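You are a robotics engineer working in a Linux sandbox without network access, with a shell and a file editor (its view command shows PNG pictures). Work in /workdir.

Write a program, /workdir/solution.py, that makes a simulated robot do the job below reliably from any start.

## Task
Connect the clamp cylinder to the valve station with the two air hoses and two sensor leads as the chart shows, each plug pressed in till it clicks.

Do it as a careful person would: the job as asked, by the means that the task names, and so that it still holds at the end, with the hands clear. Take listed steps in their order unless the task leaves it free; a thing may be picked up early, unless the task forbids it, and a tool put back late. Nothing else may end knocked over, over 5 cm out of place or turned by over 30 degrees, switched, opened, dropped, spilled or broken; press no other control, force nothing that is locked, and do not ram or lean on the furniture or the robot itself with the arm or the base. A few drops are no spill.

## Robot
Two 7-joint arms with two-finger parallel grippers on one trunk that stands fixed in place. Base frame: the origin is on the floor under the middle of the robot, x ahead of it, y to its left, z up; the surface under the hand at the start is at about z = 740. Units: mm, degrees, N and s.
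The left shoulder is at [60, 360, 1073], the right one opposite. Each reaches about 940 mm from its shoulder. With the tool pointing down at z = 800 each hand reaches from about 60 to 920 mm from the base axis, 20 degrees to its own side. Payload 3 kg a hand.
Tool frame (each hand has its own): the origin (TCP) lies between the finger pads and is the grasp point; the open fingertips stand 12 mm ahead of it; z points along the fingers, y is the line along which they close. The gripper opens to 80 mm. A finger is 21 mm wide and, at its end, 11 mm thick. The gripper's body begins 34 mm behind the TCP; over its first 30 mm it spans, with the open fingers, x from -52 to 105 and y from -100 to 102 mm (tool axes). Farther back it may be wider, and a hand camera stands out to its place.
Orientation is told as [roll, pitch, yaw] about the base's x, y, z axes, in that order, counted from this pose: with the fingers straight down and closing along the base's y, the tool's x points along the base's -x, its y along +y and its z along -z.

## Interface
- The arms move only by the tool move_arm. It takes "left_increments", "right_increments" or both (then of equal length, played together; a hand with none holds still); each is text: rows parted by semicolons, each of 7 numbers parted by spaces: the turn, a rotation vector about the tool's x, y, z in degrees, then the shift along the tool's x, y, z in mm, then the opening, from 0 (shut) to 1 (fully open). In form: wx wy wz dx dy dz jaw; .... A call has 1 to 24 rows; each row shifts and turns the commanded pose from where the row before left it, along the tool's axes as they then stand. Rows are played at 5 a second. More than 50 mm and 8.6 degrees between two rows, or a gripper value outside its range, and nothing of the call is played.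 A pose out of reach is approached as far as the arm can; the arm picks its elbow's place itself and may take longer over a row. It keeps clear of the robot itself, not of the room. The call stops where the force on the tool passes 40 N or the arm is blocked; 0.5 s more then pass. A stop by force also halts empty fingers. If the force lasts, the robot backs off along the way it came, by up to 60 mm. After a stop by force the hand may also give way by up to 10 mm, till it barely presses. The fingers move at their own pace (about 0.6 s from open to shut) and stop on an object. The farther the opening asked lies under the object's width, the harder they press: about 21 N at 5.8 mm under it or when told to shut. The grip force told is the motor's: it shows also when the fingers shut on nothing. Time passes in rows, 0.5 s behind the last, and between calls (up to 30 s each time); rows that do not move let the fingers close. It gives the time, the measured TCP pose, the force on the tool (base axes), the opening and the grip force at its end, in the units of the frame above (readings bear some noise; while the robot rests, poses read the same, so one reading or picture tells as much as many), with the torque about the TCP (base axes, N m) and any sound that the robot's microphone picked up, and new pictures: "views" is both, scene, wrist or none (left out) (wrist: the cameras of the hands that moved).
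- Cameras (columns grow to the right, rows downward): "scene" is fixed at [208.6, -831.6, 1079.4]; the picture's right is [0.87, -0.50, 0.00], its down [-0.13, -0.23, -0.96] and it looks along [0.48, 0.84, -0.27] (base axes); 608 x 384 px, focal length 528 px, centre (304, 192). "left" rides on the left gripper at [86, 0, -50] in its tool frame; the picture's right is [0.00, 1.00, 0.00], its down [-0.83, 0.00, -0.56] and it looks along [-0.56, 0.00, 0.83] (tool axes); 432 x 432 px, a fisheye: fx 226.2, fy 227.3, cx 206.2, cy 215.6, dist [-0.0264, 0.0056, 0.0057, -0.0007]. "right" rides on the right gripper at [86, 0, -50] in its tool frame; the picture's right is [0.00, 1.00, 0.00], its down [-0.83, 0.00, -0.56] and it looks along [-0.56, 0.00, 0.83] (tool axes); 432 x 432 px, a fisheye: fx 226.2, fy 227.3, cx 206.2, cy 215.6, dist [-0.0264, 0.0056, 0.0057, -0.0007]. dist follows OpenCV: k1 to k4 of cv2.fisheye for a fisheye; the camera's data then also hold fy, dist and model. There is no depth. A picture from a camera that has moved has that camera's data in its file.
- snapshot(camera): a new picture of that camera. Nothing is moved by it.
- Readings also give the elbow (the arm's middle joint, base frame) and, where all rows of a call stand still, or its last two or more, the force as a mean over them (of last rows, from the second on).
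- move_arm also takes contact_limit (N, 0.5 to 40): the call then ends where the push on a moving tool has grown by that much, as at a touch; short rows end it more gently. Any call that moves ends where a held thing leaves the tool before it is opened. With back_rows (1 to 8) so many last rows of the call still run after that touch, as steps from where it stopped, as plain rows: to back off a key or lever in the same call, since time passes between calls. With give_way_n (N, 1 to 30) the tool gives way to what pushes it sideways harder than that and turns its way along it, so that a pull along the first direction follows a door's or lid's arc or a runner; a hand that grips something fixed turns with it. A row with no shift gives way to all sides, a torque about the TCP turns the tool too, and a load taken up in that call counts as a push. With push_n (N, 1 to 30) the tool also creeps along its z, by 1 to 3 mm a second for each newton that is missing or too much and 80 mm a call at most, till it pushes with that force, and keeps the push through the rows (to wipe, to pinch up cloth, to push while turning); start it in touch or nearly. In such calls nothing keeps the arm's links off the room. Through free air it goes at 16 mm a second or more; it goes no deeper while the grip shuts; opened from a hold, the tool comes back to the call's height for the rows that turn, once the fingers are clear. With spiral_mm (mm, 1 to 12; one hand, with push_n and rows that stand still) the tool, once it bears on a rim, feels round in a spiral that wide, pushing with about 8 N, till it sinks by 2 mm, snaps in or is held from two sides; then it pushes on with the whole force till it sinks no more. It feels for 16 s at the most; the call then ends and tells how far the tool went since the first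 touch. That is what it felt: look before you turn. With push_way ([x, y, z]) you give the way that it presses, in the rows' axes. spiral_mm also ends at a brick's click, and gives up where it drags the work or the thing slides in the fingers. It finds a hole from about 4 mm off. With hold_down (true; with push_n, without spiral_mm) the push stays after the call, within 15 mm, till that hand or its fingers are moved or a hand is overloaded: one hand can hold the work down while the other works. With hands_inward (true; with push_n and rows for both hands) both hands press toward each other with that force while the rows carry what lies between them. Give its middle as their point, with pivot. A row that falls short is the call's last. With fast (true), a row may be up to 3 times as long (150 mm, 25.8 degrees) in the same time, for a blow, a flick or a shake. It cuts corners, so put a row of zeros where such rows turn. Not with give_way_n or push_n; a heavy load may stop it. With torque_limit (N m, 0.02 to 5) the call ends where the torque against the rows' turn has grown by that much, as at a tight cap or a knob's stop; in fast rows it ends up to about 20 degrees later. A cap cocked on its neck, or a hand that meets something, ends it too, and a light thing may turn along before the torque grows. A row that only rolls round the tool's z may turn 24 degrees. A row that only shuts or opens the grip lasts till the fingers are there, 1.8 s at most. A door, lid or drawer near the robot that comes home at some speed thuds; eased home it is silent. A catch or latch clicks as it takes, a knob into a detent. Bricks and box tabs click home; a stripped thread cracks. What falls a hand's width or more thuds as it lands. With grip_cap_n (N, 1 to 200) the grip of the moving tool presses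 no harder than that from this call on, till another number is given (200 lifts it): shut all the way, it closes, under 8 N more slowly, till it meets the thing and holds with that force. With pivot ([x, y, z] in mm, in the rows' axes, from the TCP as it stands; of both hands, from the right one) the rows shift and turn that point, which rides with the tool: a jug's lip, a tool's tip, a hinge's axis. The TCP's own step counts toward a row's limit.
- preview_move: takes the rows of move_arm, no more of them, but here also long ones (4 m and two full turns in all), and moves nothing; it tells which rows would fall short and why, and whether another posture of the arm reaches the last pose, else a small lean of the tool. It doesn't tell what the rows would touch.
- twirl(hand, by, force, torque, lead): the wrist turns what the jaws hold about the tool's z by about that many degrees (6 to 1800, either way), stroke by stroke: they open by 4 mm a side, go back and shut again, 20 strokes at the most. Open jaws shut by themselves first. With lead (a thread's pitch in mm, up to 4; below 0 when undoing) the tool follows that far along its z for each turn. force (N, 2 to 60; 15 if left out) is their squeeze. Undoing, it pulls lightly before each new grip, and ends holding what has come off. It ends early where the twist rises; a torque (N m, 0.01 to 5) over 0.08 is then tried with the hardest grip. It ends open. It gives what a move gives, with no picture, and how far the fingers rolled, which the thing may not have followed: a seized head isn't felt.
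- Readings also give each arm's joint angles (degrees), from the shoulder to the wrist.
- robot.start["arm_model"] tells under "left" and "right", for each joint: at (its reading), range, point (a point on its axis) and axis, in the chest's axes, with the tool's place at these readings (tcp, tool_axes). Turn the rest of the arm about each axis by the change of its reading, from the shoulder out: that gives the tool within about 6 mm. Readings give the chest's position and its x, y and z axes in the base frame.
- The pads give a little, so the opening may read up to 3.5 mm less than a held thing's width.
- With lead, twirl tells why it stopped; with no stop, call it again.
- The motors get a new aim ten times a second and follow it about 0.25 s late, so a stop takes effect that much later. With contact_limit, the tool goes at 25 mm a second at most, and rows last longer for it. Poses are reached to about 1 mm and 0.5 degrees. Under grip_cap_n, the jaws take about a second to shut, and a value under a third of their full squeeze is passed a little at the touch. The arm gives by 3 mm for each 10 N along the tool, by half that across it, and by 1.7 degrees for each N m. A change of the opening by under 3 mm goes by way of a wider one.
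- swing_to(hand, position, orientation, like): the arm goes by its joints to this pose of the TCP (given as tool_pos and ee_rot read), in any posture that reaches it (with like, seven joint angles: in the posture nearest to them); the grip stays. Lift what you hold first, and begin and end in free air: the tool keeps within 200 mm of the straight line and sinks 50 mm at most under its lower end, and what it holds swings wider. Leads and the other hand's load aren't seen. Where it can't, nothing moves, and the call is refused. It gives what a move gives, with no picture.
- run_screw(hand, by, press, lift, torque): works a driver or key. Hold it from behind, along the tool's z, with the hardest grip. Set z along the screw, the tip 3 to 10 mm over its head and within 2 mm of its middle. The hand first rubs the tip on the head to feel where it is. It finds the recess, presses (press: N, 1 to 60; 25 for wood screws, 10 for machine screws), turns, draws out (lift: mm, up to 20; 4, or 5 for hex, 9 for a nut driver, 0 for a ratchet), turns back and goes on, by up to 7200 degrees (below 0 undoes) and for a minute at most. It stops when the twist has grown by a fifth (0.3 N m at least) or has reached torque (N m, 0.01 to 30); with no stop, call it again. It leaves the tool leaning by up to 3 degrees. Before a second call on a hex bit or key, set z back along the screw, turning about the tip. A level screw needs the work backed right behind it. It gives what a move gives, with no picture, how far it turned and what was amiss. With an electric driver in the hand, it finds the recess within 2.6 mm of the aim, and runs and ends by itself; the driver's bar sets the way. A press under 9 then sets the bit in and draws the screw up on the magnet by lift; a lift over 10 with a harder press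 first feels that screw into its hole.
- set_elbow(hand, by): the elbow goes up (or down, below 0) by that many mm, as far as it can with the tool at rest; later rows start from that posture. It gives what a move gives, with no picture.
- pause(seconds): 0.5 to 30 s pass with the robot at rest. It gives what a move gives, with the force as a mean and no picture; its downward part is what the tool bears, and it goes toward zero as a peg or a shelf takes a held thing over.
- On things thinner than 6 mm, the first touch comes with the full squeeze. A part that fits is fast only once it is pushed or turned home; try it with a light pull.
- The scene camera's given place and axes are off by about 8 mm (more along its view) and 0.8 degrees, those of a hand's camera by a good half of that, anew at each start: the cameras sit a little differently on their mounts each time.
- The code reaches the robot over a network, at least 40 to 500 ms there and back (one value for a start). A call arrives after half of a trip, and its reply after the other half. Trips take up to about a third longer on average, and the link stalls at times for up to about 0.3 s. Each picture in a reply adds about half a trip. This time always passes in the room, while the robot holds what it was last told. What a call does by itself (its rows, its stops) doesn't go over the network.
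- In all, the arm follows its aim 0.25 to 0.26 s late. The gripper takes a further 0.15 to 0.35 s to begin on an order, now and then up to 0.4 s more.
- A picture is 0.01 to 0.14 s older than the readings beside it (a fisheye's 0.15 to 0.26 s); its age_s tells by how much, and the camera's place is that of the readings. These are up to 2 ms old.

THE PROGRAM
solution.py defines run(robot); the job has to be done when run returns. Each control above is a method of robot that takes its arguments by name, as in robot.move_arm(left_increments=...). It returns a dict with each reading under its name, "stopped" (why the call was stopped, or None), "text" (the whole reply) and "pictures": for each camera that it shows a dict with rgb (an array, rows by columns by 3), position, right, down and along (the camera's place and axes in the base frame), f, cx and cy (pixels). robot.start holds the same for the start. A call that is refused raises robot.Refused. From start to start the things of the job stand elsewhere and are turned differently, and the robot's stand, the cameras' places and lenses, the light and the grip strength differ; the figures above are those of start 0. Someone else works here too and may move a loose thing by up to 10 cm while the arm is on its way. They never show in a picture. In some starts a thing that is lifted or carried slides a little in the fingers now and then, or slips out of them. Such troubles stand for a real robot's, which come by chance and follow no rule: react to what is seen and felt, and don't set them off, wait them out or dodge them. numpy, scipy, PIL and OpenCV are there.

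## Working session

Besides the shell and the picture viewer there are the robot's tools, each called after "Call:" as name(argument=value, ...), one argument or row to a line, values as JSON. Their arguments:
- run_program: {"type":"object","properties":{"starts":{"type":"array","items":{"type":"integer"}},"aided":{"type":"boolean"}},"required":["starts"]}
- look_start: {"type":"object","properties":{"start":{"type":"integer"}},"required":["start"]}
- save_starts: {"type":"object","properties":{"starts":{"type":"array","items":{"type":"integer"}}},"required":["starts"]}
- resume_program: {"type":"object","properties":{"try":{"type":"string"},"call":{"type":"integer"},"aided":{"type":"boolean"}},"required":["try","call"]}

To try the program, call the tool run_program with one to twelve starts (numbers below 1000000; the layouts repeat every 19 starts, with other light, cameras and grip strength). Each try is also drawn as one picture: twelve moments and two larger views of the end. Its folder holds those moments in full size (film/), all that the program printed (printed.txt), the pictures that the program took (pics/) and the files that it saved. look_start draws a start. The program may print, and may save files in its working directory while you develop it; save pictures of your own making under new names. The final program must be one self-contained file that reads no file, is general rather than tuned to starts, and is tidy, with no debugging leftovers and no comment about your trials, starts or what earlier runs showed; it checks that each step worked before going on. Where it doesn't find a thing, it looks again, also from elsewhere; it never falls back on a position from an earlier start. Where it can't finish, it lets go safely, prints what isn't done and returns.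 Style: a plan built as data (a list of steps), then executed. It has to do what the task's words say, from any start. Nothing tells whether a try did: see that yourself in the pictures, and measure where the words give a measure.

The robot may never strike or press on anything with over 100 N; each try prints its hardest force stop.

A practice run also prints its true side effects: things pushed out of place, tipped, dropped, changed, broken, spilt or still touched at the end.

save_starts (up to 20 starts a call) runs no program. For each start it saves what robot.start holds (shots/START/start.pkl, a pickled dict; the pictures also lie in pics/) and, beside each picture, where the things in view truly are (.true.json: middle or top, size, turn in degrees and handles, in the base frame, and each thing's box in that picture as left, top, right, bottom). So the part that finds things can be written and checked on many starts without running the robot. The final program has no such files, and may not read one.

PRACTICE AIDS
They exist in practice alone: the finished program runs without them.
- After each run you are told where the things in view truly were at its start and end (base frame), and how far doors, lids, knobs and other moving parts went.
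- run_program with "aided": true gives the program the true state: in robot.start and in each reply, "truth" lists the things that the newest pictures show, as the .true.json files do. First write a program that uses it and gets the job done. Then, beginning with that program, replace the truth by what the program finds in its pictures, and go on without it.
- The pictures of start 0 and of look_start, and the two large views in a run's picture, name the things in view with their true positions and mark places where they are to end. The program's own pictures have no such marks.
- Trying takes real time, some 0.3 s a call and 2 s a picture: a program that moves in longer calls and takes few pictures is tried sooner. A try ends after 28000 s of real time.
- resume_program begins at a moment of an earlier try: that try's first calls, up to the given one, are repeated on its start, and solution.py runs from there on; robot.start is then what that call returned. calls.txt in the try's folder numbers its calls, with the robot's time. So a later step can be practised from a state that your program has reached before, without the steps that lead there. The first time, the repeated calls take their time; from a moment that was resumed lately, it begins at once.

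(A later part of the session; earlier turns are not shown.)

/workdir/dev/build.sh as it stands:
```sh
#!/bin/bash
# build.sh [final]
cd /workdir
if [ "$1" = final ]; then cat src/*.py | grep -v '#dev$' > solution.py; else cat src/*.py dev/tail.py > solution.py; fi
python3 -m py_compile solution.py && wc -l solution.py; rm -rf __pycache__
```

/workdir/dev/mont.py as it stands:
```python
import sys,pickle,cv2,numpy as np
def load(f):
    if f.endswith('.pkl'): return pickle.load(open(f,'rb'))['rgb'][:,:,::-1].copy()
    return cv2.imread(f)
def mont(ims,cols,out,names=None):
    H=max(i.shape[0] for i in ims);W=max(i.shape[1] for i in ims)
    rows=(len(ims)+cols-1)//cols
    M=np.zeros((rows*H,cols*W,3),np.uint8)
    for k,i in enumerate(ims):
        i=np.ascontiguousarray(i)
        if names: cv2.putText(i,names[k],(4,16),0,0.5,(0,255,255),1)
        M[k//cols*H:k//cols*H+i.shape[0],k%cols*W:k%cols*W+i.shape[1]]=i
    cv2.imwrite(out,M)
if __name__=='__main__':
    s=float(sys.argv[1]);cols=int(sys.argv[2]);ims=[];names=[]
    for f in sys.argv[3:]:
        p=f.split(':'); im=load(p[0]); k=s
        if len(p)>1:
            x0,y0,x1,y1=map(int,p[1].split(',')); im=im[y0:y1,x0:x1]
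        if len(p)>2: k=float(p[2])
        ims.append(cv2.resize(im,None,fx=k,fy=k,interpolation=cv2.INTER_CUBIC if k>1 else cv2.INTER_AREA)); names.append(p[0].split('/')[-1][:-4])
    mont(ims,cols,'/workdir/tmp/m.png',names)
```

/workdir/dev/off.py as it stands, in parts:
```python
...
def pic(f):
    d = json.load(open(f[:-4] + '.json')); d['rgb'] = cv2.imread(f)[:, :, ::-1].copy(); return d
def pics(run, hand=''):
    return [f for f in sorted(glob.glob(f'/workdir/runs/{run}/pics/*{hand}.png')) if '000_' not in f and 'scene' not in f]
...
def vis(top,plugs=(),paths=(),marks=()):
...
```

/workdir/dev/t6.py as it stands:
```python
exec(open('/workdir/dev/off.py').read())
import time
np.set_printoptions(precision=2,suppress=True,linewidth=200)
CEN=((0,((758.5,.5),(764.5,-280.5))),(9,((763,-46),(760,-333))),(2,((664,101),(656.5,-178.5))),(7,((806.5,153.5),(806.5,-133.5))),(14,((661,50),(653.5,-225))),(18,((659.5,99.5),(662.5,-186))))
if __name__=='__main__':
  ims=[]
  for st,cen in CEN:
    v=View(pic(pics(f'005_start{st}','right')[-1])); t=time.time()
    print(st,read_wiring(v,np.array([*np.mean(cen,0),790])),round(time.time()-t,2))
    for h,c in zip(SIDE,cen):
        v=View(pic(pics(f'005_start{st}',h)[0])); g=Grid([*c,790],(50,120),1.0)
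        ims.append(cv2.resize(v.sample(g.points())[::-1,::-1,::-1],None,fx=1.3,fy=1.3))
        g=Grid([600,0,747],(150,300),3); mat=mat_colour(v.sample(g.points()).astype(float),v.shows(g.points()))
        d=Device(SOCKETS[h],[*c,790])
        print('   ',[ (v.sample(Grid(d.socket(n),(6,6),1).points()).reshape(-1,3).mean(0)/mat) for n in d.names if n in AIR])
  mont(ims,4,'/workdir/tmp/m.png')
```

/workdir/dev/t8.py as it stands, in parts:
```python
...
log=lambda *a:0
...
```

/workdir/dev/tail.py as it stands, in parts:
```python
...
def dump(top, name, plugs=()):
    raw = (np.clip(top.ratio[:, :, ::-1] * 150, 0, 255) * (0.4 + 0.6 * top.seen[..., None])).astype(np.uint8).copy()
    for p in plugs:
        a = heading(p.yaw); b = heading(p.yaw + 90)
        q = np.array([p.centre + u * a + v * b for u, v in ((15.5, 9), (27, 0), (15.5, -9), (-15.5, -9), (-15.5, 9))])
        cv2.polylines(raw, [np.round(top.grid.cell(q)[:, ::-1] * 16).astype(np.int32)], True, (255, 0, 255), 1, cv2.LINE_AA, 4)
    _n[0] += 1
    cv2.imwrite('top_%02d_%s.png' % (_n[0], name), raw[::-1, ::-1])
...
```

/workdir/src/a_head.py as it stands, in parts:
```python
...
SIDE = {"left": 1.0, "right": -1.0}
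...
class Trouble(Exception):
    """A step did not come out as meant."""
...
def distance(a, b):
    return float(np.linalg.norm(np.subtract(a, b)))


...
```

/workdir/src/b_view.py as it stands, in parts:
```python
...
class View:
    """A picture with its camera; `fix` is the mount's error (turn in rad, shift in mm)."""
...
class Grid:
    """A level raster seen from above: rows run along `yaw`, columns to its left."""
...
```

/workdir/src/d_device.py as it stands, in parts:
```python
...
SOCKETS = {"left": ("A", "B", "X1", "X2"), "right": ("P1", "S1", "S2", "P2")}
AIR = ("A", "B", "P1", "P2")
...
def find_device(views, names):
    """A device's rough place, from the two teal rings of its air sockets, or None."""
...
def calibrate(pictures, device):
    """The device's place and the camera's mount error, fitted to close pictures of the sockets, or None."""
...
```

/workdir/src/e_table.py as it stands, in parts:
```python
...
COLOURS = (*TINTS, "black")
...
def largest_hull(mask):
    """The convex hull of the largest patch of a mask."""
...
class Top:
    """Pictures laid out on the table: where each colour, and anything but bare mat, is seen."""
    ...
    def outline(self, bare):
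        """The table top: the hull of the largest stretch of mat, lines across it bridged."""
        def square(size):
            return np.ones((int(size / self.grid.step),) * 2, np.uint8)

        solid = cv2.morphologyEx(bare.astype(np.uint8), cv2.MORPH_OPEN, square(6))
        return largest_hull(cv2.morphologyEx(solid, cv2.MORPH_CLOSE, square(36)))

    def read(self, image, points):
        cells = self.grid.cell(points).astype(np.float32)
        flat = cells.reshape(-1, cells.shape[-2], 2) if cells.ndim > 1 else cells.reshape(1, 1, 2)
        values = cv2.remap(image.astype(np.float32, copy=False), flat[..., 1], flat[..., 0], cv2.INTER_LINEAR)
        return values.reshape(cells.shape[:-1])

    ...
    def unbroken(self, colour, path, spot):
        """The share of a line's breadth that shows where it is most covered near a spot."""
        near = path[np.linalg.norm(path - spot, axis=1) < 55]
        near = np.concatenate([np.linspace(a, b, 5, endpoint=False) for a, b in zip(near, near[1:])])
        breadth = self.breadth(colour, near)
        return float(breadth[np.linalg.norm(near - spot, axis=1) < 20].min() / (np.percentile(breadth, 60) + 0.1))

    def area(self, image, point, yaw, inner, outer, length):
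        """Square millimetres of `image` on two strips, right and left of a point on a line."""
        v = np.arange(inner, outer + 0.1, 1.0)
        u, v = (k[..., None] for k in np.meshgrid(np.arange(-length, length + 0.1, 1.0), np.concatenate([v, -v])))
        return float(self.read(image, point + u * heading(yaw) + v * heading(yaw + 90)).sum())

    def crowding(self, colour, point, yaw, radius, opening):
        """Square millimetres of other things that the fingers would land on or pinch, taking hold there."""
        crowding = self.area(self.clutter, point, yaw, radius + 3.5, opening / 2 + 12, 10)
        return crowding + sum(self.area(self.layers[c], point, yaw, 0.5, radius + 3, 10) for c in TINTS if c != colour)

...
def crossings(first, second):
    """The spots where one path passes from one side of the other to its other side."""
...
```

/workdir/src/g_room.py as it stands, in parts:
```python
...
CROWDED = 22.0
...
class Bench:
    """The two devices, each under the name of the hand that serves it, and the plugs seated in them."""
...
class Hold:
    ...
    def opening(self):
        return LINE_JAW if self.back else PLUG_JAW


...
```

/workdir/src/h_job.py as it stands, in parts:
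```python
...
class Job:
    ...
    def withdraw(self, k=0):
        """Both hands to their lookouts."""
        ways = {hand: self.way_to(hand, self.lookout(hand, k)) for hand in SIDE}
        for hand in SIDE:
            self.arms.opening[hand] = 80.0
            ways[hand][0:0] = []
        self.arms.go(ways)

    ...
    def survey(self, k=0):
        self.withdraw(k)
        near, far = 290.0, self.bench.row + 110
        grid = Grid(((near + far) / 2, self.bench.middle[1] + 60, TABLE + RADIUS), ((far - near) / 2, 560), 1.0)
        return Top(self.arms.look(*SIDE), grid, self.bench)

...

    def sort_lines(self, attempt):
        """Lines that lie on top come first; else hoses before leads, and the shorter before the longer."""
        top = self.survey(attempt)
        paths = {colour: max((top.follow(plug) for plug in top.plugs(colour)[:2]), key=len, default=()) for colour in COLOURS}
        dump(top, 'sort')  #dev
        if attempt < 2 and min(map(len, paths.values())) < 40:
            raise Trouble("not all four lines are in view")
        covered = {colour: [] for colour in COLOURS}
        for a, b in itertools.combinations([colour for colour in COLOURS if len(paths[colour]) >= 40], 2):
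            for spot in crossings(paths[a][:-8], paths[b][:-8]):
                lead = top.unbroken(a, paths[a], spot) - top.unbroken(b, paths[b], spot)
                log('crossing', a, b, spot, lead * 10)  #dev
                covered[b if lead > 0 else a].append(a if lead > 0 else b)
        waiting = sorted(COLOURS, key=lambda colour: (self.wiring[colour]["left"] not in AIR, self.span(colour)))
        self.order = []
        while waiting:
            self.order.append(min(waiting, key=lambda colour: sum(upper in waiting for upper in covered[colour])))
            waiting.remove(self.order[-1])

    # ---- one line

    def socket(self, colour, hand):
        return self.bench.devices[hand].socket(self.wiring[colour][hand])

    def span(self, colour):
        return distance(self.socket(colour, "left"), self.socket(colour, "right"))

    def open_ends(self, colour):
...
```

View /workdir/tmp/m.png

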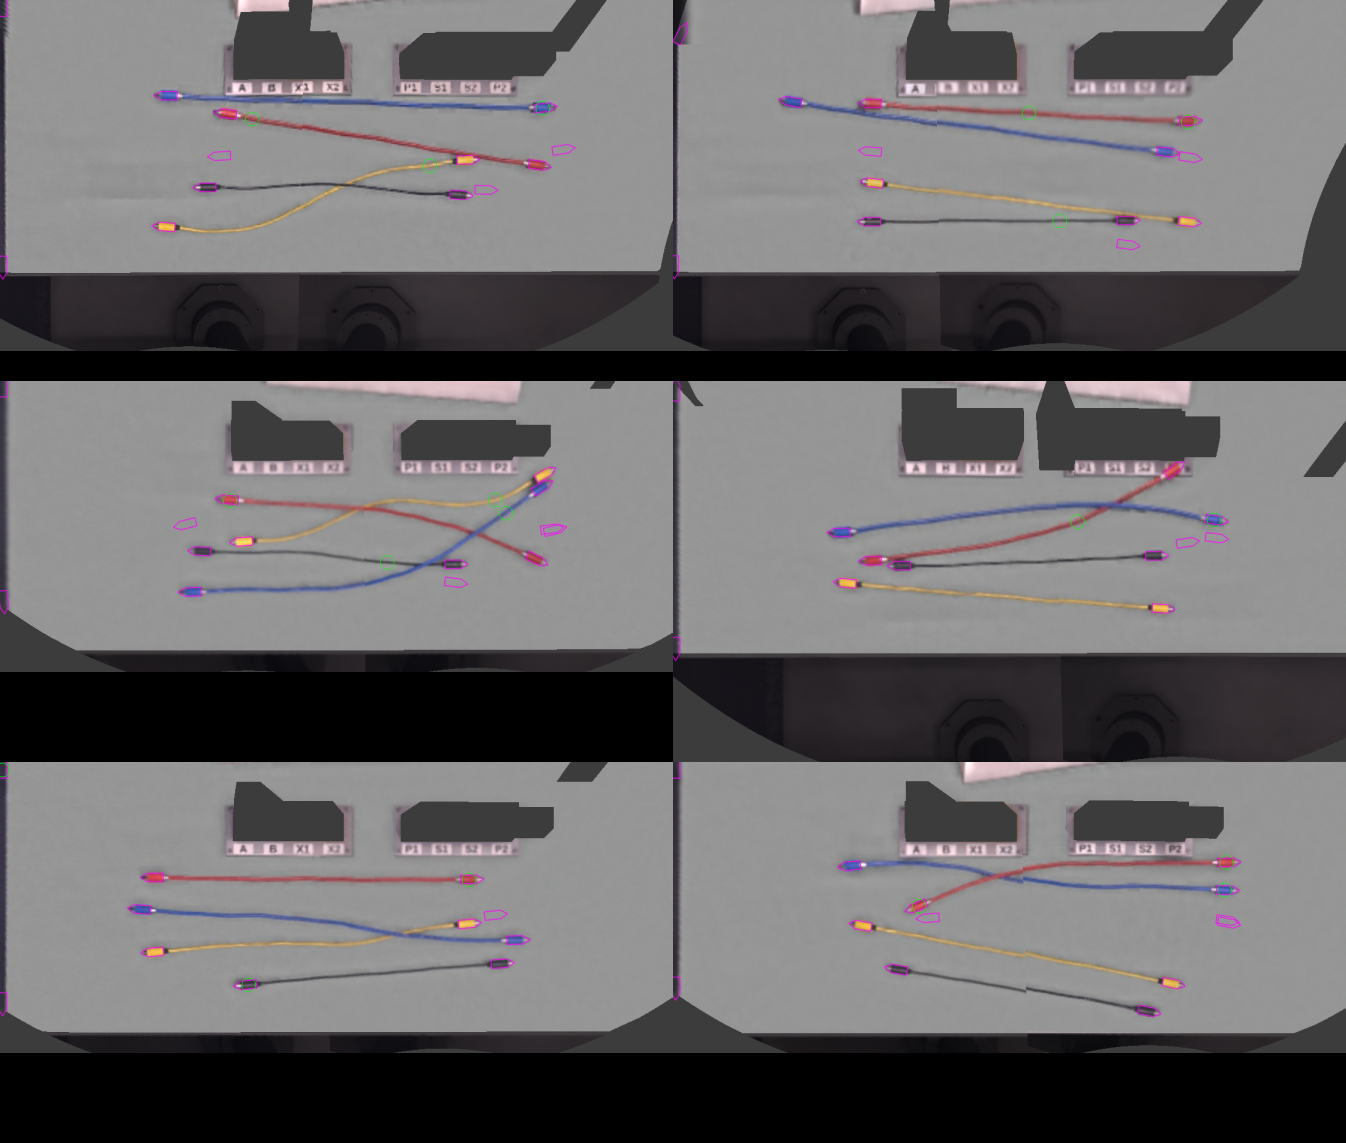

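```bash
cd /workdir && python3 - <<'EOF'
s=open('/workdir/src/e_table.py').read()
s=s.replace("        return largest_hull(cv2.morphologyEx(solid, cv2.MORPH_CLOSE, square(36)))","        return largest_hull(cv2.morphologyEx(solid, cv2.MORPH_CLOSE, square(36), borderValue=0))")
open('/workdir/src/e_table.py','w').write(s)
s=open('/workdir/src/h_job.py').read()
a=s.index('    def sort_lines('); b=s.index('    # ---- one line')
s=s[:a]+'''    def sort_lines(self, attempt):
        """Lines on top come first; then hoses before leads, a line in another's way, and the shorter one."""
        top = self.survey(attempt)
        plugs = {colour: top.plugs(colour)[:2] for colour in COLOURS}
        paths = {colour: max(map(top.follow, plugs[colour]), key=len, default=()) for colour in COLOURS}
        dump(top, 'sort', sum(plugs.values(), []))  #dev
        traced = [colour for colour in COLOURS if len(paths[colour]) >= 40]
        if len(traced) < len(COLOURS) and attempt < 2:
            raise Trouble("not all four lines are in view")
        hinders = dict.fromkeys(itertools.product(COLOURS, COLOURS), 0)
        for a, b in itertools.permutations(traced, 2):
            hinders[a, b] += any(top.area(top.layers[a], plug.centre, plug.yaw, 9, 23, 10) > CROWDED for plug in plugs[b])
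            for spot in crossings(paths[a][:-8], paths[b][:-8]):
                hinders[a, b] += 10 * (top.unbroken(a, paths[a], spot) > top.unbroken(b, paths[b], spot))
                log('crossing', a, b, spot, top.unbroken(a, paths[a], spot) * 10, top.unbroken(b, paths[b], spot) * 10)  #dev
        self.order, waiting = [], sorted(COLOURS, key=self.span)
        while waiting:
            first = min(waiting, key=lambda c: sum(hinders[other, c] for other in waiting) - 3 * (self.wiring[c]["left"] in AIR))
            self.order.append(first)
            waiting.remove(first)

'''+s[b:]
s=s.replace('''        for hand in SIDE:
            self.arms.opening[hand] = 80.0
            ways[hand][0:0] = []
''','''        self.arms.opening = dict.fromkeys(SIDE, 80.0)
''')
open('/workdir/src/h_job.py','w').write(s)
EOF
python3 dev/t8.py | grep -v '^  ' | cut -c1-200; dev/build.sh
```

```text
0 [(array([ 549.96, -282.92]), 0.9), (array([562.31, 134.08]), 0.9)]
9 [(array([ 507.21, -323.58]), 0.83), (array([505.21,  98.12]), 0.8)]
2 [(array([ 469.49, -174.43]), 0.81), (array([491.14, 242.92]), 0.78)]
7 [(array([ 633.58, -170.7 ]), 0.92), (array([617.23, 248.6 ]), 0.75)]
14 [(array([403.52, 116.11]), 0.81), (array([ 438.52, -302.19]), 0.81)]
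18 [(array([428.67, 203.69]), 0.89), (array([ 359.97, -208.36]), 0.84)]
1194 solution.py
```

Call:
run_program(
  starts=[14,0,18],
  aided=true,
)

```text
start 14: the program ran to its end; ended at 1363 s after 761 calls; force stops 7, the hardest at 40 N; side effects: none; picture: runs/008_start14/film.png
truly, at the start (base frame, mm): air hose middle [581.0, 10.0, 743.0]; hose plug middle [582.0, 272.0, 747.0], turned -15.0 degrees; hose plug middle [580.0, -252.0, 747.0], turned -18.0 degrees; air hose middle [503.0, -18.0, 744.0]; hose plug middle [529.0, 293.0, 747.0], turned -23.0 degrees; hose plug middle [479.0, -328.0, 747.0], turned 3.0 degrees; sensor lead middle [477.0, 11.0, 743.0]; sensor plug middle [459.0, 270.0, 747.0], turned -9.0 degrees; sensor plug middle [506.0, -247.0, 747.0], turned -3.0 degrees; sensor lead middle [421.0, -93.0, 743.0]; sensor plug middle [404.0, 117.0, 747.0], turned 2.0 degrees; sensor plug middle [439.0, -302.0, 747.0], turned 2.0 degrees
truly, at the end (base frame, mm): air hose middle [536.0, -34.0, 743.0]; hose plug middle [570.0, 226.0, 747.0], turned -7.0 degrees; hose plug middle [526.0, -294.0, 747.0], turned -174.0 degrees; air hose middle [676.0, -115.0, 936.0]; hose plug middle [665.0, 75.0, 801.0], turned 0.0 degrees; hose plug middle [666.0, -305.0, 802.0], turned 180.0 degrees; sensor lead middle [675.0, -116.0, 923.0]; sensor plug middle [665.0, 25.0, 803.0], turned 1.0 degrees; sensor plug middle [665.0, -255.0, 803.0], turned -178.0 degrees; sensor lead middle [677.0, -114.0, 908.0]; sensor plug middle [666.0, -25.0, 804.0], turned 4.0 degrees; sensor plug middle [665.0, -205.0, 803.0], turned 179.0 degrees
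connect red: the red plug does not lie free
connect red: the red plugs cannot be laid ready
connect red: the red plug does not lie free
connect red: the right hand did not get hold
connect red: the red plug does not lie free
connect black: the black plug does not lie free
connect black: the black plug does not lie free
connect black: the black plugs cannot be laid ready
connect black: the black plugs cannot be laid ready
connect yellow: the right hand did not get hold
not done: ['connect red'] 1360.5

start 0: the program ran to its end; ended at 765 s after 371 calls; force stops 0; side effects: none; picture: runs/008_start0/film.png
truly, at the start (base frame, mm): air hose middle [644.0, -157.0, 743.0]; hose plug middle [687.0, 101.0, 747.0], turned -26.0 degrees; hose plug middle [601.0, -416.0, 747.0], turned -168.0 degrees; air hose middle [707.0, -113.0, 743.0]; hose plug middle [717.0, 199.0, 747.0], turned -10.0 degrees; hose plug middle [697.0, -424.0, 747.0], turned -12.0 degrees; sensor lead middle [544.0, -46.0, 743.0]; sensor plug middle [498.0, 203.0, 747.0], turned 175.0 degrees; sensor plug middle [608.0, -296.0, 747.0], turned 4.0 degrees; sensor lead middle [562.0, -75.0, 744.0]; sensor plug middle [564.0, 135.0, 747.0], turned -179.0 degrees; sensor plug middle [551.0, -285.0, 747.0], turned -4.0 degrees
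truly, at the end (base frame, mm): air hose middle [776.0, -67.0, 925.0]; hose plug middle [765.0, 74.0, 802.0], turned 0.0 degrees; hose plug middle [765.0, -204.0, 803.0], turned -178.0 degrees; air hose middle [769.0, -166.0, 935.0]; hose plug middle [765.0, 25.0, 802.0], turned 1.0 degrees; hose plug middle [765.0, -355.0, 801.0], turned -176.0 degrees; sensor lead middle [776.0, -166.0, 923.0]; sensor plug middle [765.0, -25.0, 803.0], turned -4.0 degrees; sensor plug middle [766.0, -306.0, 804.0], turned -177.0 degrees; sensor lead middle [769.0, -169.0, 908.0]; sensor plug middle [765.0, -75.0, 803.0], turned -71.0 degrees; sensor plug middle [765.0, -255.0, 803.0], turned -147.0 degrees
connect blue: the left hand did not get hold
connect black: the plug has slipped from the right hand
not done: [] 760.0

start 18: the program ran to its end; ended at 661 s after 329 calls; force stops 5, the hardest at 50 N; side effects: none; picture: runs/008_start18/film.png
truly, at the start (base frame, mm): air hose middle [594.0, -79.0, 745.0]; hose plug middle [536.0, 173.0, 747.0], turned 20.0 degrees; hose plug middle [609.0, -340.0, 747.0], turned -178.0 degrees; air hose middle [584.0, -27.0, 743.0]; hose plug middle [604.0, 282.0, 747.0], turned -170.0 degrees; hose plug middle [563.0, -338.0, 747.0], turned -11.0 degrees; sensor lead middle [455.0, 6.0, 743.0]; sensor plug middle [503.0, 262.0, 747.0], turned -22.0 degrees; sensor plug middle [407.0, -250.0, 747.0], turned -22.0 degrees; sensor lead middle [395.0, -3.0, 743.0]; sensor plug middle [430.0, 204.0, 747.0], turned -12.0 degrees; sensor plug middle [359.0, -211.0, 747.0], turned -12.0 degrees
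truly, at the end (base frame, mm): air hose middle [724.0, 36.0, 896.0]; hose plug middle [666.0, 175.0, 802.0], turned 22.0 degrees; hose plug middle [665.0, -105.0, 801.0], turned 157.0 degrees; air hose middle [570.0, -36.0, 743.0]; hose plug middle [606.0, 273.0, 747.0], turned 171.0 degrees; hose plug middle [514.0, -343.0, 747.0], turned -19.0 degrees; sensor lead middle [689.0, -64.0, 921.0]; sensor plug middle [665.0, 75.0, 803.0], turned 0.0 degrees; sensor plug middle [665.0, -205.0, 803.0], turned -180.0 degrees; sensor lead middle [671.0, -65.0, 908.0]; sensor plug middle [665.0, 25.0, 803.0], turned 0.0 degrees; sensor plug middle [665.0, -155.0, 803.0], turned -180.0 degrees; connection chart middle [869.0, -97.0, 873.0], turned -82.0 degrees
connect red: a move was stopped: stopped in row 10 (right hand): the held thing left the tool; the commanded pose is now the measured one
connect blue: a move was stopped: stopped in row 5 (left hand): the force on the tool passed its limit at 50 N (the readings are from after the stop);
connect blue: a move was stopped: stopped in row 5 (left hand): the force on the tool passed its limit at 40 N (the readings are from after the stop);
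connect blue: a move was stopped: stopped in row 5 (left hand): the force on the tool passed its limit at 40 N (the readings are from after the stop);
connect blue: a move was stopped: stopped in row 5 (left hand): the force on the tool passed its limit at 46 N (the readings are from after the stop);
connect blue: a move was stopped: stopped in row 6 (left hand): the force on the tool passed its limit at 46 N (the readings are from after the stop);
not done: ['connect blue'] 657.4
```

```bash
cd /workdir; cut -c1-170 runs/008_start0/log.txt
```

```text
===== find the valve station and the cylinder 0 0.0
===== measure the valve station's sockets 0 3.0
left [765.2, -0.5, 790.2] 0.1 [0.2, 3.5, 1.7]
===== measure the cylinder's sockets 0 28.1
right [764.3, -279.4, 790.6] 0.4 [0.5, -2.7, -2.2]
===== read the chart 0 53.2
===== see which lines lie on top 0 59.6
crossing yellow black [563.8, -93.8, 747.0] 0.0 6.9
crossing black yellow [563.8, -93.8, 747.0] 6.9 0.0
===== connect red 0 64.5
plugs red [(array([686.,  98.]), 84, 0.93), (array([ 601., -413.]), -96, 0.88)]
lies left 40.7 False
lies right 0.0 True
shift left 60 4 124 [686.5, 97.7, 747.0] 84 -> [616.5, 107.7, 747.0] 93
grasp left -0.0 5.1
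plugs red [(array([617., 107.]), 88, 0.94), (array([ 603., -409.]), -98, 0.84)]
lies left 0.0 True
lies right 0.0 True
close left (array([616.99820503, 108.39983185, 747.        ]), 88, 1.02)
lies left 4.1 True
grasp left -0.2 12.8
spy left picked true [-2.7, -0.2, 9.9] tilt 90 model [-4.5, -0.0, 8.1] w 12.8
close right (array([ 603.64820503, -410.30016815,  747.        ]), -94, 1.05)
lies right 0.0 True
grasp right -0.2 13.2
spy right picked true [-3.7, -0.2, 8.7] tilt 91 model [-5.6, 0.0, 6.8] w 13.2
spy left front true [-3.1, 0.1, 9.6] tilt 1 model [-4.5, -0.0, 8.1] w 12.8
contact left True [-0.1, 0.6, 8.2] None
push [-0.4, 0.4, -0.6] snap 12.8  it sank and bears again, or is held from two sides; the commanded pose is now the measured one
pull True [0.0, 0.0, 0.0]
spy right front true [-2.7, -0.5, 9.3] tilt 5 model [-5.6, 0.0, 6.8] w 13.2
contact right True [0.6, 0.3, 12.1] snap
push [2.5, -0.7, 0.7] snap 13.2 : it sank and bears again, or is held from two sides; the commanded pose is now the measured one
pull True [0.1, 0.0, 0.1]
===== connect blue 0 198.0
plugs blue [(array([717., 197.]), 86, 0.96), (array([ 696., -422.]), -87, 0.93)]
lies left 0.0 True
lies right 0.4 False
shift right 0 0 1 [696.5, -421.7, 747.0] -87 -> [606.5, -411.7, 747.0] -101
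close right (array([ 696.34820503, -419.50016815,  747.        ]), -88, 0.96)
grasp right -0.7 13.2
plugs blue [(array([ 605., -414.]), -102, 0.98), (array([717., 192.]), 90, 0.97)]
lies left 3.0 True
lies right 0.0 True
close left (array([717.14820503, 191.19983185, 747.        ]), 90, 1.14)
lies left 0.0 True
grasp left 16.0 0.0
TROUBLE 244.9 the left hand did not get hold
===== connect blue 1 255.5
plugs blue [(array([ 605., -414.]), -102, 0.97), (array([717., 192.]), 86, 0.92)]
lies left 1.2 True
lies right 0.0 True
shift left 40 0 101 [717.5, 192.0, 747.0] 86 -> [707.5, 192.0, 747.0] 84
grasp left 0.2 5.3
plugs blue [(array([ 604., -416.]), -104, 0.99), (array([709., 192.]), 87, 0.95)]
lies left 0.0 True
lies right 0.0 True
shift left 40 0 100 [708.8, 192.4, 747.0] 87 -> [708.8, 192.4, 747.0] 84
grasp left 0.0 5.2
plugs blue [(array([ 603., -416.]), -104, 0.99), (array([710., 193.]), 78, 0.95)]
lies left 0.2 True
lies right 0.0 True
shift left 40 0 100 [710.1, 193.4, 747.0] 78 -> [710.1, 203.4, 747.0] 79
grasp left 0.2 5.2
plugs blue [(array([ 607., -406.]), -104, 1.0), (array([712., 204.]), 76, 0.95)]
lies left 0.0 True
lies right 0.0 True
close left (array([711.44820503, 203.74983185, 747.        ]), 78, 1.13)
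lies left 0.0 True
grasp left -0.2 13.4
spy left picked true [-3.8, -0.5, 8.6] tilt 90 model [-5.4, -0.0, 7.0] w 13.4
close right (array([ 607.14820503, -406.75016815,  747.        ]), -102, 1.12)
lies right 0.0 True
grasp right -0.1 13.4
spy right picked true [-2.4, -0.1, 10.5] tilt 89 model [-4.7, 0.0, 8.2] w 13.4
spy left front true [-3.3, -0.0, 8.6] tilt 1 model [-5.4, -0.0, 7.0] w 13.3
contact left True [0.4, 0.3, 7.6] snap
push [-0.3, 0.0, -0.4] snap 13.3  it sank and bears again, or is held from two sides; the commanded pose is now the measured one
pull True [0.0, 0.0, 0.0]
spy right front true [-2.1, 0.5, 10.7] tilt 1 model [-4.7, 0.0, 8.2] w 13.5
contact right True [1.3, 0.7, 11.7] snap
push [0.5, -0.9, -0.7] snap 13.5 : it sank and bears again, or is held from two sides; the commanded pose is now the measured one
pull True [0.0, 0.0, 0.0]
===== connect black 0 446.9
plugs black [(array([ 549., -283.]), -94, 0.88), (array([563., 133.]), 90, 0.88)]
lies left 0.0 True
lies right 0.0 True
close left (array([563.99820503, 133.84983185, 747.        ]), 90, 0.99)
lies left 0.0 True
grasp left -0.1 13.3
spy left picked true [-4.8, 0.2, 8.1] tilt 89 model [-5.7, -0.0, 7.2] w 13.3
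close right (array([ 549.44820503, -282.80016815,  747.        ]), -92, 0.99)
lies right 0.0 True
grasp right 0.0 13.4
spy right picked true [-5.0, -0.1, 7.9] tilt 89 model [-5.8, 0.0, 7.1] w 13.4
TROUBLE 497.3 the plug has slipped from the right hand
===== connect black 1 523.1
plugs black [(array([566., 132.]), 93, 0.87), (array([ 677., -261.]), -64, 0.82)]
lies left 0.0 True
lies right 0.0 False
shift right 0 -9 9 [676.8, -261.0, 747.0] -64 -> [666.8, -211.0, 747.0] -53
close right (array([ 676.79820503, -260.45016815,  747.        ]), -64, 0.84)
grasp right 0.2 13.1
plugs black [(array([571., 155.]), 90, 0.9), (array([ 669., -212.]), -44, 0.79)]
lies left 0.0 True
lies right 0.0 True
close left (array([572.14820503, 156.04983185, 747.        ]), 90, 0.99)
lies left 0.0 True
grasp left -0.1 13.5
spy left picked true [-4.2, -0.2, 8.3] tilt 90 model [-4.9, -0.0, 7.7] w 13.5
close right (array([ 666.69820503, -216.80016815,  747.        ]), -46, 0.95)
lies right 0.0 True
grasp right -0.2 13.3
spy right picked true [-3.3, -0.4, 9.2] tilt 90 model [-4.5, -0.0, 7.9] w 13.3
spy left front true [-3.8, -0.3, 8.1] tilt 1 model [-4.9, -0.0, 7.7] w 13.5
contact left True [0.4, 0.5, 7.5] thud
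push [0.1, 0.7, -0.7] snap 13.5  it sank and bears again, or is held from two sides; the commanded pose is now the measured one
pull True [0.0, -0.1, 0.0]
spy right front true [-2.9, 0.4, 8.8] tilt 1 model [-4.5, -0.0, 7.9] w 13.3
contact right True [0.8, -0.5, 9.0] snap
push [0.6, -0.5, -0.3] snap 13.3 : it sank and bears again, or is held from two sides; the commanded pose is now the measured one
pull True [0.0, 0.0, 0.0]
===== connect yellow 0 653.7
plugs yellow [(array([492., 202.]), 84, 0.99), (array([ 601., -294.]), -86, 0.96)]
lies left 0.0 True
lies right 0.0 True
close left (array([491.64820503, 202.54983185, 747.        ]), 84, 1.12)
lies left 0.0 True
grasp left -0.1 13.4
spy left picked true [-5.4, -0.0, 7.2] tilt 90 model [-5.8, -0.0, 6.8] w 13.4
close right (array([ 601.79820503, -294.45016815,  747.        ]), -88, 1.12)
lies right 0.0 True
grasp right -0.1 13.4
spy right picked true [-4.2, 0.4, 8.7] tilt 90 model [-5.3, 0.0, 7.6] w 13.4
spy left front true [-5.2, 0.3, 7.1] tilt 0 model [-5.8, -0.0, 6.8] w 13.4
contact left True [0.3, 0.5, 7.8] snap
push [-0.5, 0.3, -0.2] snap 13.4  it sank and bears again, or is held from two sides; the commanded pose is now the measured one
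pull True [0.1, 0.0, 0.0]
spy right front true [-4.3, -0.1, 9.0] tilt 1 model [-5.3, 0.0, 7.6] w 13.4
contact right True [0.4, -0.1, 7.1] snap
push [2.3, -1.2, -0.1] snap 13.4 : it sank and bears again, or is held from two sides; the commanded pose is now the measured one
pull True [0.0, 0.0, 0.0]
```

View /workdir/runs/008_start0/film.png

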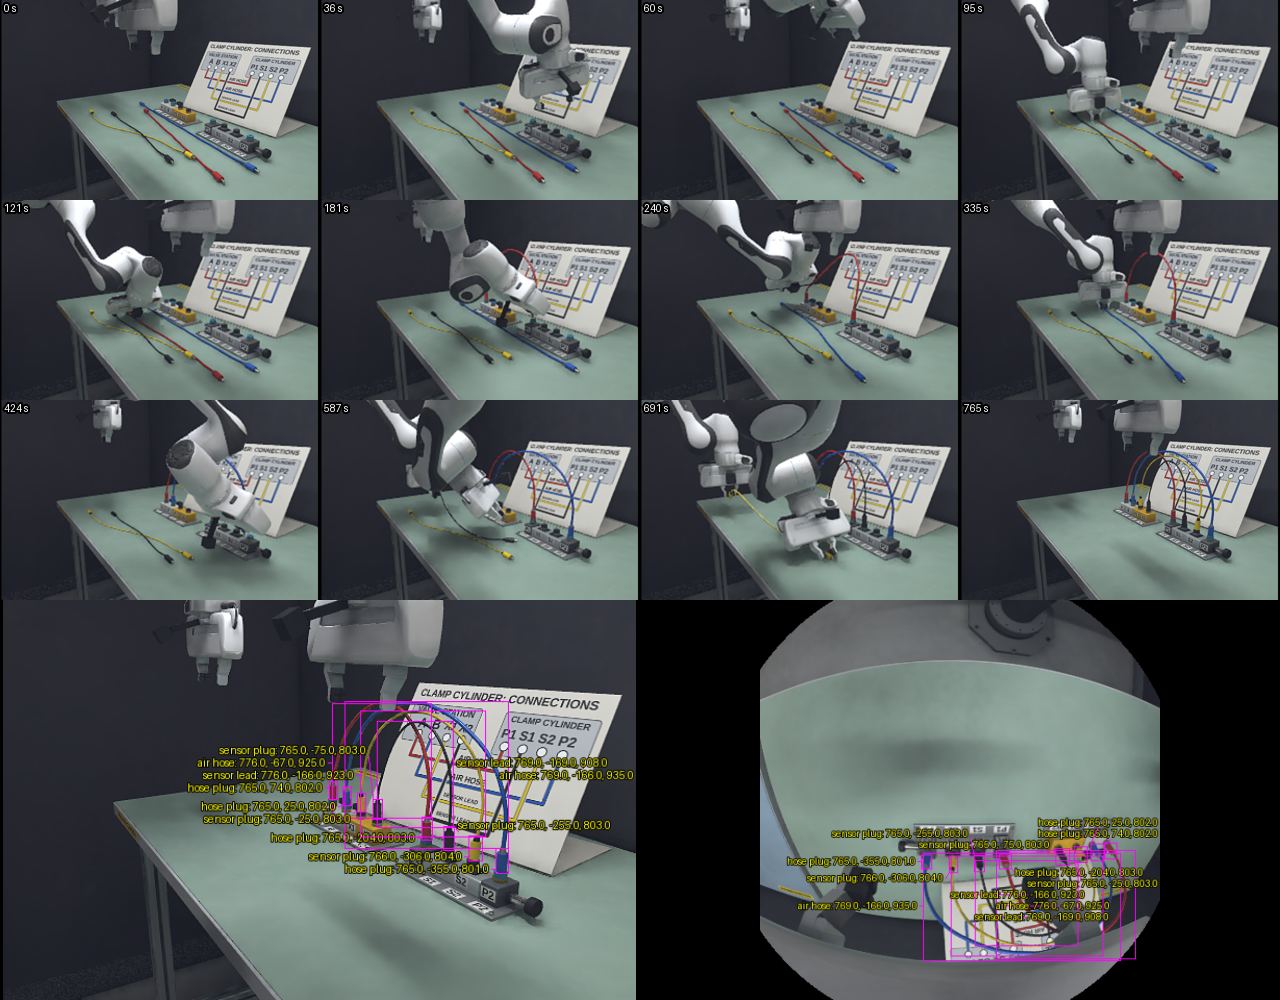

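```bash
cd /workdir && f() { sed -E 's/array\(//g; s/([0-9]\.[0-9])[0-9]+/\1/g; s/ +/ /g; s/; the commanded pose.*//' $1 | cut -c1-130; }; f runs/008_start14/log.txt | awk '/connect red 0/,/connect blue 0/' | grep -v '^lies.*True$' | head -70; echo; f runs/008_start14/log.txt | awk '/connect black 0/,/connect black 3/' | head -40; grep -n TROUBLE runs/008_start14/log.txt | cut -c1-150
```

```text
===== connect red 0 54.1
plugs red [([582., 271.]), 90, 0.9), ([ 579., -250.]), -90, 0.8)]
lies right 0.0 False
shift right 0 -5 5 [579.1, -249.8, 747.0] -90 -> [519.1, -289.8, 747.0] -84
close right ([ 579.4, -247.9, 747. ]), -92, 0.9)
grasp right -0.4 12.8
plugs red [([583., 222.]), 82, 0.8), ([ 517., -293.]), -86, 0.7)]
lies left 0.0 False
shift left 0 0 0 [583.5, 222.2, 747.0] 82 -> [573.5, 222.2, 747.0] 99
close left ([582.9, 217.8, 747. ]), 84, 0.8)
grasp left -0.3 13.0
plugs red [([573., 226.]), 94, 0.9), ([ 514., -288.]), -90, 0.7)]
close left ([572.7, 225.8, 747. ]), 98, 0.9)
grasp left 2.3 12.9
spy left picked true [-5.3, -0.2, 11.0] tilt 89 model [-6.7, -0.0, 9.5] w 12.9
close right ([ 513.9, -286.1, 747. ]), -102, 1.0)
TROUBLE 132.6 the red plug does not lie free
===== connect red 1 154.3
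plugs red [([573., 226.]), 96, 0.9), ([ 510., -284.]), -104, 0.8)]
shift right 0 0 120 [509.8, -284.1, 747.0] -104 -> [519.8, -284.1, 747.0] -84
close right ([ 509.9, -282.4, 747. ]), -104, 0.9)
grasp right 0.1 12.7
plugs red [([575., 228.]), 94, 0.8), ([ 518., -284.]), -90, 0.7)]
shift right 0 0 120 [518.1, -284.1, 747.0] -90 -> [518.1, -294.1, 747.0] -93
close right ([ 518.1, -282.7, 747. ]), -88, 0.9)
grasp right 0.0 13.1
plugs red [([578., 220.]), 90, 0.9), ([ 517., -297.]), -92, 0.7)]
shift right 0 0 120 [517.1, -297.1, 747.0] -92 -> [517.1, -297.1, 747.0] -80
close right ([ 517.9, -295.2, 747. ]), -94, 0.9)
grasp right 0.2 13.1
plugs red [([579., 214.]), 86, 0.9), ([ 517., -301.]), -84, 0.7)]
lies left 0.0 False
shift left 0 0 0 [579.5, 213.9, 747.0] 86 -> [579.5, 223.9, 747.0] 99
close left ([579.1, 210.0, 747. ]), 86, 0.8)
grasp left 0.1 13.1
plugs red [([579., 229.]), 98, 0.9), ([ 513., -284.]), -96, 0.7)]
shift right 0 0 120 [512.8, -283.8, 747.0] -96 -> [522.8, -283.8, 747.0] -80
close right ([ 513.1, -282.1, 747. ]), -98, 0.9)
grasp right 0.8 13.0
plugs red [([581., 228.]), 90, 0.9), ([ 520., -285.]), -90, 0.7)]
shift right 0 0 120 [520.1, -285.1, 747.0] -90 -> [520.1, -285.1, 747.0] -78
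close right ([ 520.6, -282.9, 747. ]), -86, 0.9)
grasp right 1.3 13.0
plugs red [([583., 224.]), 90, 0.9), ([ 520., -290.]), -82, 0.7)]
shift right 0 0 120 [519.8, -290.1, 747.0] -82 -> [519.8, -290.1, 747.0] -89
close right ([ 520.1, -287.4, 747. ]), -82, 0.9)
grasp right -0.4 12.9
TROUBLE 327.1 the red plugs cannot be laid ready
===== connect red 2 335.2
plugs red [([584., 223.]), 84, 0.9), ([ 518., -293.]), -90, 0.7)]
shift right 0 0 120 [518.1, -293.1, 747.0] -90 -> [518.1, -293.1, 747.0] -94
close right ([ 518.4, -290.9, 747. ]), -92, 0.9)
grasp right 0.0 13.1
plugs red [([584., 220.]), 82, 0.9), ([ 517., -296.]), -94, 0.7)]
lies left 0.0 False
shift left 0 0 0 [584.1, 220.2, 747.0] 82 -> [574.1, 240.2, 747.0] 84
close left ([583.4, 216.4, 747. ]), 83, 0.7)
grasp left -0.1 13.0
plugs red [([574., 245.]), 86, 0.9), ([ 519., -273.]), -96, 0.8)]
close left ([574.6, 244.3, 747. ]), 84, 1.0)
grasp left -0.2 13.1
spy left picked true [-3.4, 0.3, 9.1] tilt 90 model [-4.5, 0.0, 7.9] w 13.1
close right ([ 518.7, -271.7, 747. ]), -98, 1.0)
TROUBLE 410.8 the red plug does not lie free
===== connect red 3 432.0
plugs red [([ 520., -270.]), -86, 0.9), ([574., 244.]), 86, 0.8)]
shift right 0 0 140 [520.5, -270.1, 747.0] -86 -> [520.5, -290.1, 747.0] -91
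close right ([ 519.4, -268.6, 747. ]), -88, 0.9)
grasp right 8.3 0.0
TROUBLE 445.7 the right hand did not get hold

===== connect black 0 632.4
plugs black [([404., 117.]), 96, 0.8), ([ 438., -301.]), -86, 0.7)]
lies left 0.0 True
lies right 0.0 True
close left ([404.6, 116.8, 747. ]), 94, 0.8)
lies left 0.2 True
grasp left 0.0 13.0
spy left picked true [-4.8, 0.1, 7.8] tilt 90 model [-4.9, 0.0, 7.7] w 13.0
close right ([ 438.2, -301.1, 747. ]), -84, 0.9)
lies right 33.5 True
TROUBLE 659.6 the black plug does not lie free
===== connect black 1 680.6
plugs black [([406., 117.]), 92, 0.8), ([ 443., -288.]), -66, 0.7)]
lies left 0.0 True
lies right 0.0 True
close left ([406.4, 116.6, 747. ]), 92, 0.9)
lies left 0.0 True
grasp left -0.1 12.8
spy left picked true [-4.8, 0.6, 8.1] tilt 91 model [-4.9, 0.0, 7.9] w 12.8
close right ([ 442.6, -291.1, 747. ]), -63, 0.8)
lies right 1.0 True
TROUBLE 708.2 the black plug does not lie free
===== connect black 2 729.7
plugs black [([406., 117.]), 88, 0.8), ([ 451., -286.]), -70, 0.7)]
lies left 0.0 True
lies right 0.0 True
shift right 40 0 100 [450.8, -286.4, 747.0] -70 -> [450.8, -286.4, 747.0] -77
grasp right 0.2 3.6
plugs black [([397., 121.]), 86, 0.7), ([ 453., -286.]), -68, 0.7)]
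lies left 0.0 True
lies right 0.0 True
shift right 40 0 100 [452.8, -285.8, 747.0] -68 -> [452.8, -285.8, 747.0] -75
grasp right 0.2 3.6
plugs black [([397., 124.]), 82, 0.7), ([ 453., -286.]), -74, 0.7)]
lies left 0.0 True
lies right 0.0 True
shift right 40 0 100 [452.8, -286.4, 747.0] -74 -> [452.8, -286.4, 747.0] -78
grasp right 0.0 3.4
plugs black [([396., 127.]), 84, 0.8), ([ 452., -287.]), -78, 0.7)]
lies left 0.0 True
32:TROUBLE 132.6 the red plug does not lie free
76:TROUBLE 327.1 the red plugs cannot be laid ready
99:TROUBLE 410.8 the red plug does not lie free
107:TROUBLE 445.7 the right hand did not get hold
125:TROUBLE 515.9 the red plug does not lie free
160:TROUBLE 659.6 the black plug does not lie free
171:TROUBLE 708.2 the black plug does not lie free
208:TROUBLE 911.8 the black plugs cannot be laid ready
245:TROUBLE 1098.7 the black plugs cannot be laid ready
277:TROUBLE 1238.5 the right hand did not get hold
```

```bash
cd /workdir && f() { sed -E 's/array\(//g; s/([0-9]\.[0-9])[0-9]+/\1/g; s/ +/ /g; s/; the commanded pose.*//' $1 | cut -c1-130; }; f runs/008_start18/log.txt | awk '/connect red 0/,/connect blue 2/' | grep -v '^lies.*True$' | head -70; grep 'spy' runs/008_start1[48]/log.txt | cut -d: -f2 | grep front
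```

```text
===== connect red 0 64.7
plugs red [([537., 169.]), 112, 0.9), ([ 610., -340.]), -87, 0.8)]
lies left 0.0 False
lies right 0.0 False
shift right 0 0 0 [609.5, -340.3, 747.0] -87 -> [509.5, -340.3, 747.0] -100
close right ([ 609.0 , -335.7, 747. ]), -90, 0.9)
grasp right -0.5 13.1
plugs red [([539., 168.]), 100, 0.9), ([ 510., -344.]), -100, 0.8)]
lies left 0.0 False
shift left 0 0 0 [539.2, 168.4, 747.0] 100 -> [519.2, 168.4, 747.0] 81
close left ([539.1 , 168.0, 747. ]), 100, 0.8)
grasp left -0.3 13.2
plugs red [([521., 169.]), 84, 0.9), ([ 511., -347.]), -102, 0.8)]
close left ([520.0 , 171.4, 747. ]), 86, 0.9)
grasp left 0.0 12.8
spy left picked true [-4.8, 0.0, 8.1] tilt 90 model [-5.9, -0.0, 6.9] w 12.8
close right ([ 513.8 , -348.4, 747. ]), -92, 1.0)
grasp right 0.0 12.7
spy right picked true [-2.5, 0.4, 8.8] tilt 90 model [-5.0, 0.0, 7.7] w 12.7
TROUBLE 178.4 a move was stopped: stopped in row 10 (right hand): the held thing left the tool
===== connect red 1 202.1
plugs red [([519., 169.]), 90, 0.9), ([ 526., -345.]), -102, 0.8)]
close left ([519.1 , 171.9, 747. ]), 90, 1.0)
grasp left 0.0 13.0
spy left picked true [-4.6, 0.3, 8.3] tilt 91 model [-6.0, -0.0, 6.8] w 13.0
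close right ([ 529.0 , -348.4, 747. ]), -92, 1.0)
grasp right 3.3 12.9
spy right picked true [-5.4, -0.3, 11.8] tilt 90 model [-7.2, -0.0, 10.0] w 12.9
spy left front true [-4.6, 0.5, 7.6] tilt 2 model [-6.0, -0.0, 6.8] w 13.0
contact left True [-0.7, 0.8, 11.2] thud
push [1.3, -0.2, 0.5] snap 13.0 it sank and bears again, or is held from two sides
pull True [0.0, 0.0, 0.0]
spy right front true [-5.0, 0.3, 11.1] tilt 4 model [-7.2, -0.0, 10.0] w 12.9
contact right True [0.2, -0.1, 10.4] snap
push [-0.5, -0.0, -0.5] snap 12.9 : it sank and bears again, or is held from two sides
pull True [0.1, -0.1, 0.0]
===== connect blue 0 300.5
plugs blue [([ 563., -338.]), -92, 0.9), ([604., 279.]), 94, 0.9)]
lies right 0.0 False
shift right 0 0 0 [563.2, -338.3, 747.0] -92 -> [513.2, -338.3, 747.0] -100
close right ([ 563.1 , -332.9, 747. ]), -96, 0.9)
grasp right 0.3 13.3
plugs blue [([ 515., -343.]), -98, 0.9), ([605., 270.]), 90, 0.9)]
close left ([605.1 , 271.0, 747. ]), 88, 1.1)
TROUBLE 344.7 a move was stopped: stopped in row 5 (left hand): the force on the tool passed its limit at 50 N (the readings are f
===== connect blue 1 355.0
plugs blue [([ 515., -343.]), -98, 0.9), ([606., 270.]), 86, 0.9)]
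close left ([605.0 , 271.2, 747. ]), 88, 1.1)
TROUBLE 369.9 a move was stopped: stopped in row 5 (left hand): the force on the tool passed its limit at 40 N (the readings are f
===== connect blue 2 380.1
spy left front true [-4.2, 0.6, 8.3] tilt 1 model [-5.4, 0.0, 7.2] w 13.0
spy right front true [-5.9, 0.4, 9.8] tilt 1 model [-7.3, 0.0, 9.8] w 12.8
spy right front true [-6.2, 0.2, 9.6] tilt 9 model [-7.3, 0.0, 9.8] w 12.8
spy left front true [-4.6, 0.1, 6.7] tilt 1 model [-5.3, 0.0, 7.3] w 13.0
spy right front true [-5.4, -0.2, 6.7] tilt 1 model [-5.8, 0.0, 7.1] w 12.9
spy left front true [-4.9, -0.2, 7.7] tilt 1 model [-5.0, -0.0, 7.7] w 13.0
spy right front true [-4.3, -0.3, 7.3] tilt 2 model [-5.1, -0.0, 7.4] w 13.1
spy left front true [-4.6, 0.5, 7.6] tilt 2 model [-6.0, -0.0, 6.8] w 13.0
spy right front true [-5.0, 0.3, 11.1] tilt 4 model [-7.2, -0.0, 10.0] w 12.9
spy left front true [-2.0, 0.4, 10.7] tilt 3 model [-4.4, -0.0, 8.3] w 13.2
spy right front true [-4.5, 0.4, 8.3] tilt 0 model [-5.3, -0.0, 7.6] w 12.7
spy left front true [-4.2, 0.0, 8.0] tilt 4 model [-5.0, 0.0, 7.6] w 13.0
spy right front true [-4.3, -0.6, 8.1] tilt 1 model [-5.1, 0.0, 7.7] w 13.2
```

```bash
cd /workdir && head -3 runs/008_start18/calls.txt | cut -c1-200; awk '{for(i=1;i<=NF;i++) if ($i+0>168 && $i+0<181 && i==2) print}' runs/008_start18/calls.txt | cut -c1-220; echo; awk '{if ($2+0>480 && $2+0<499) print}' runs/008_start0/calls.txt | cut -c1-220; grep -B1 'does not lie free' runs/008_start14/log.txt | grep lies; grep -A8 'tilt 9 ' runs/008_start14/log.txt | cut -c1-120 | head -3;  grep -B5 'tilt 9 ' runs/008_start14/log.txt | cut -c1-120
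```

```text
1 1.5 s move_arm
2 3.1 s pause
3 3.5 s snapshot
89 168.1 s pause
90 168.4 s snapshot
91 168.9 s snapshot
92 172.1 s move_arm
93 173.9 s move_arm
94 178.4 s move_arm
95 180.2 s move_arm

237 481.1 s move_arm
238 483.6 s move_arm
239 485.4 s move_arm
240 486.8 s pause
241 487.1 s snapshot
242 487.6 s snapshot
243 490.8 s move_arm
244 492.7 s move_arm
245 497.3 s move_arm
lies right 39.8 True
lies right 51.2 True
lies left 0.0 False
lies right 33.5 True
lies right 1.0 True
spy right front true [-6.2, 0.2, 9.6] tilt 9 model [-7.3, 0.0, 9.8] w 12.8
contact right True [0.9, 0.4, 9.6] snap
push [3.0, 0.2, -2.5] snap 12.8 : it sank and bears again, or is held from two sides; the commanded pose is now the meas
pull True [0.0, 0.0, 0.1]
spy right front true [-5.9, 0.4, 9.8] tilt 1 model [-7.3, 0.0, 9.8] w 12.8
contact right True [-0.6, -0.7, 10.2] snap
push [-8.4, -1.9, -1.8] None 12.8 : it sank and bears again, or is held from two sides; the commanded pose is now the me
pull False [0.3, 0.3, 3.8]
spy right front true [-6.2, 0.2, 9.6] tilt 9 model [-7.3, 0.0, 9.8] w 12.8
```

```bash
cd /workdir && cat >> dev/off.py <<'EOF'
def log(*a): pass
def rebuild(run):
    P={h:pics(run,h) for h in SIDE}; V=[View(pic(P[h][0])) for h in SIDE]; B=Bench(); fx={}
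    for h in SIDE: B.devices[h],fx[h]=calibrate([pic(f) for f in P[h][1:5]],find_device(V,SOCKETS[h]))
    return B,fx
def near_pics(run,hand,xy,z=(815,830),r=45):
    out=[]
    for f in pics(run,hand):
        v=View(pic(f))
        if distance(v.tcp[:2],xy)<r and z[0]<v.tcp[2]<z[1]: out.append(f)
    return out
EOF
cat > dev/t9.py <<'EOF'
exec(open('/workdir/dev/off.py').read())
run='008_start14'; B,fx=rebuild(run); ims=[]
for col,xy in (('red',(514,-286)),('black',(438,-301))):
    fs=[f for f in near_pics(run,'right',xy) if View(pic(f)).tool[2,2]>-0.8][:2]
    for f in fs:
        top=Top([View(pic(f),fx['right'],21)],Grid([*xy,747],(80,80),0.5),B); ps=top.plugs(col)
        print(f[-14:],[(p.centre,round(top.crowding(col,p.centre,p.yaw,7,21))) for p in ps])
        ims+=[vis(top,ps),cv2.cvtColor((top.clutter[::-1,::-1]*255).astype(np.uint8),cv2.COLOR_GRAY2BGR)]
mont(ims,4,'/workdir/tmp/m.png')
EOF
python3 dev/t9.py
```

```text
/102_right.png [(array([ 513.9, -286. ,  747. ]), 41)]
/277_right.png [(array([ 518.9, -271.9,  747. ]), 53)]
/361_right.png []
/422_right.png [(array([ 438.1, -301. ,  747. ]), 38)]
```

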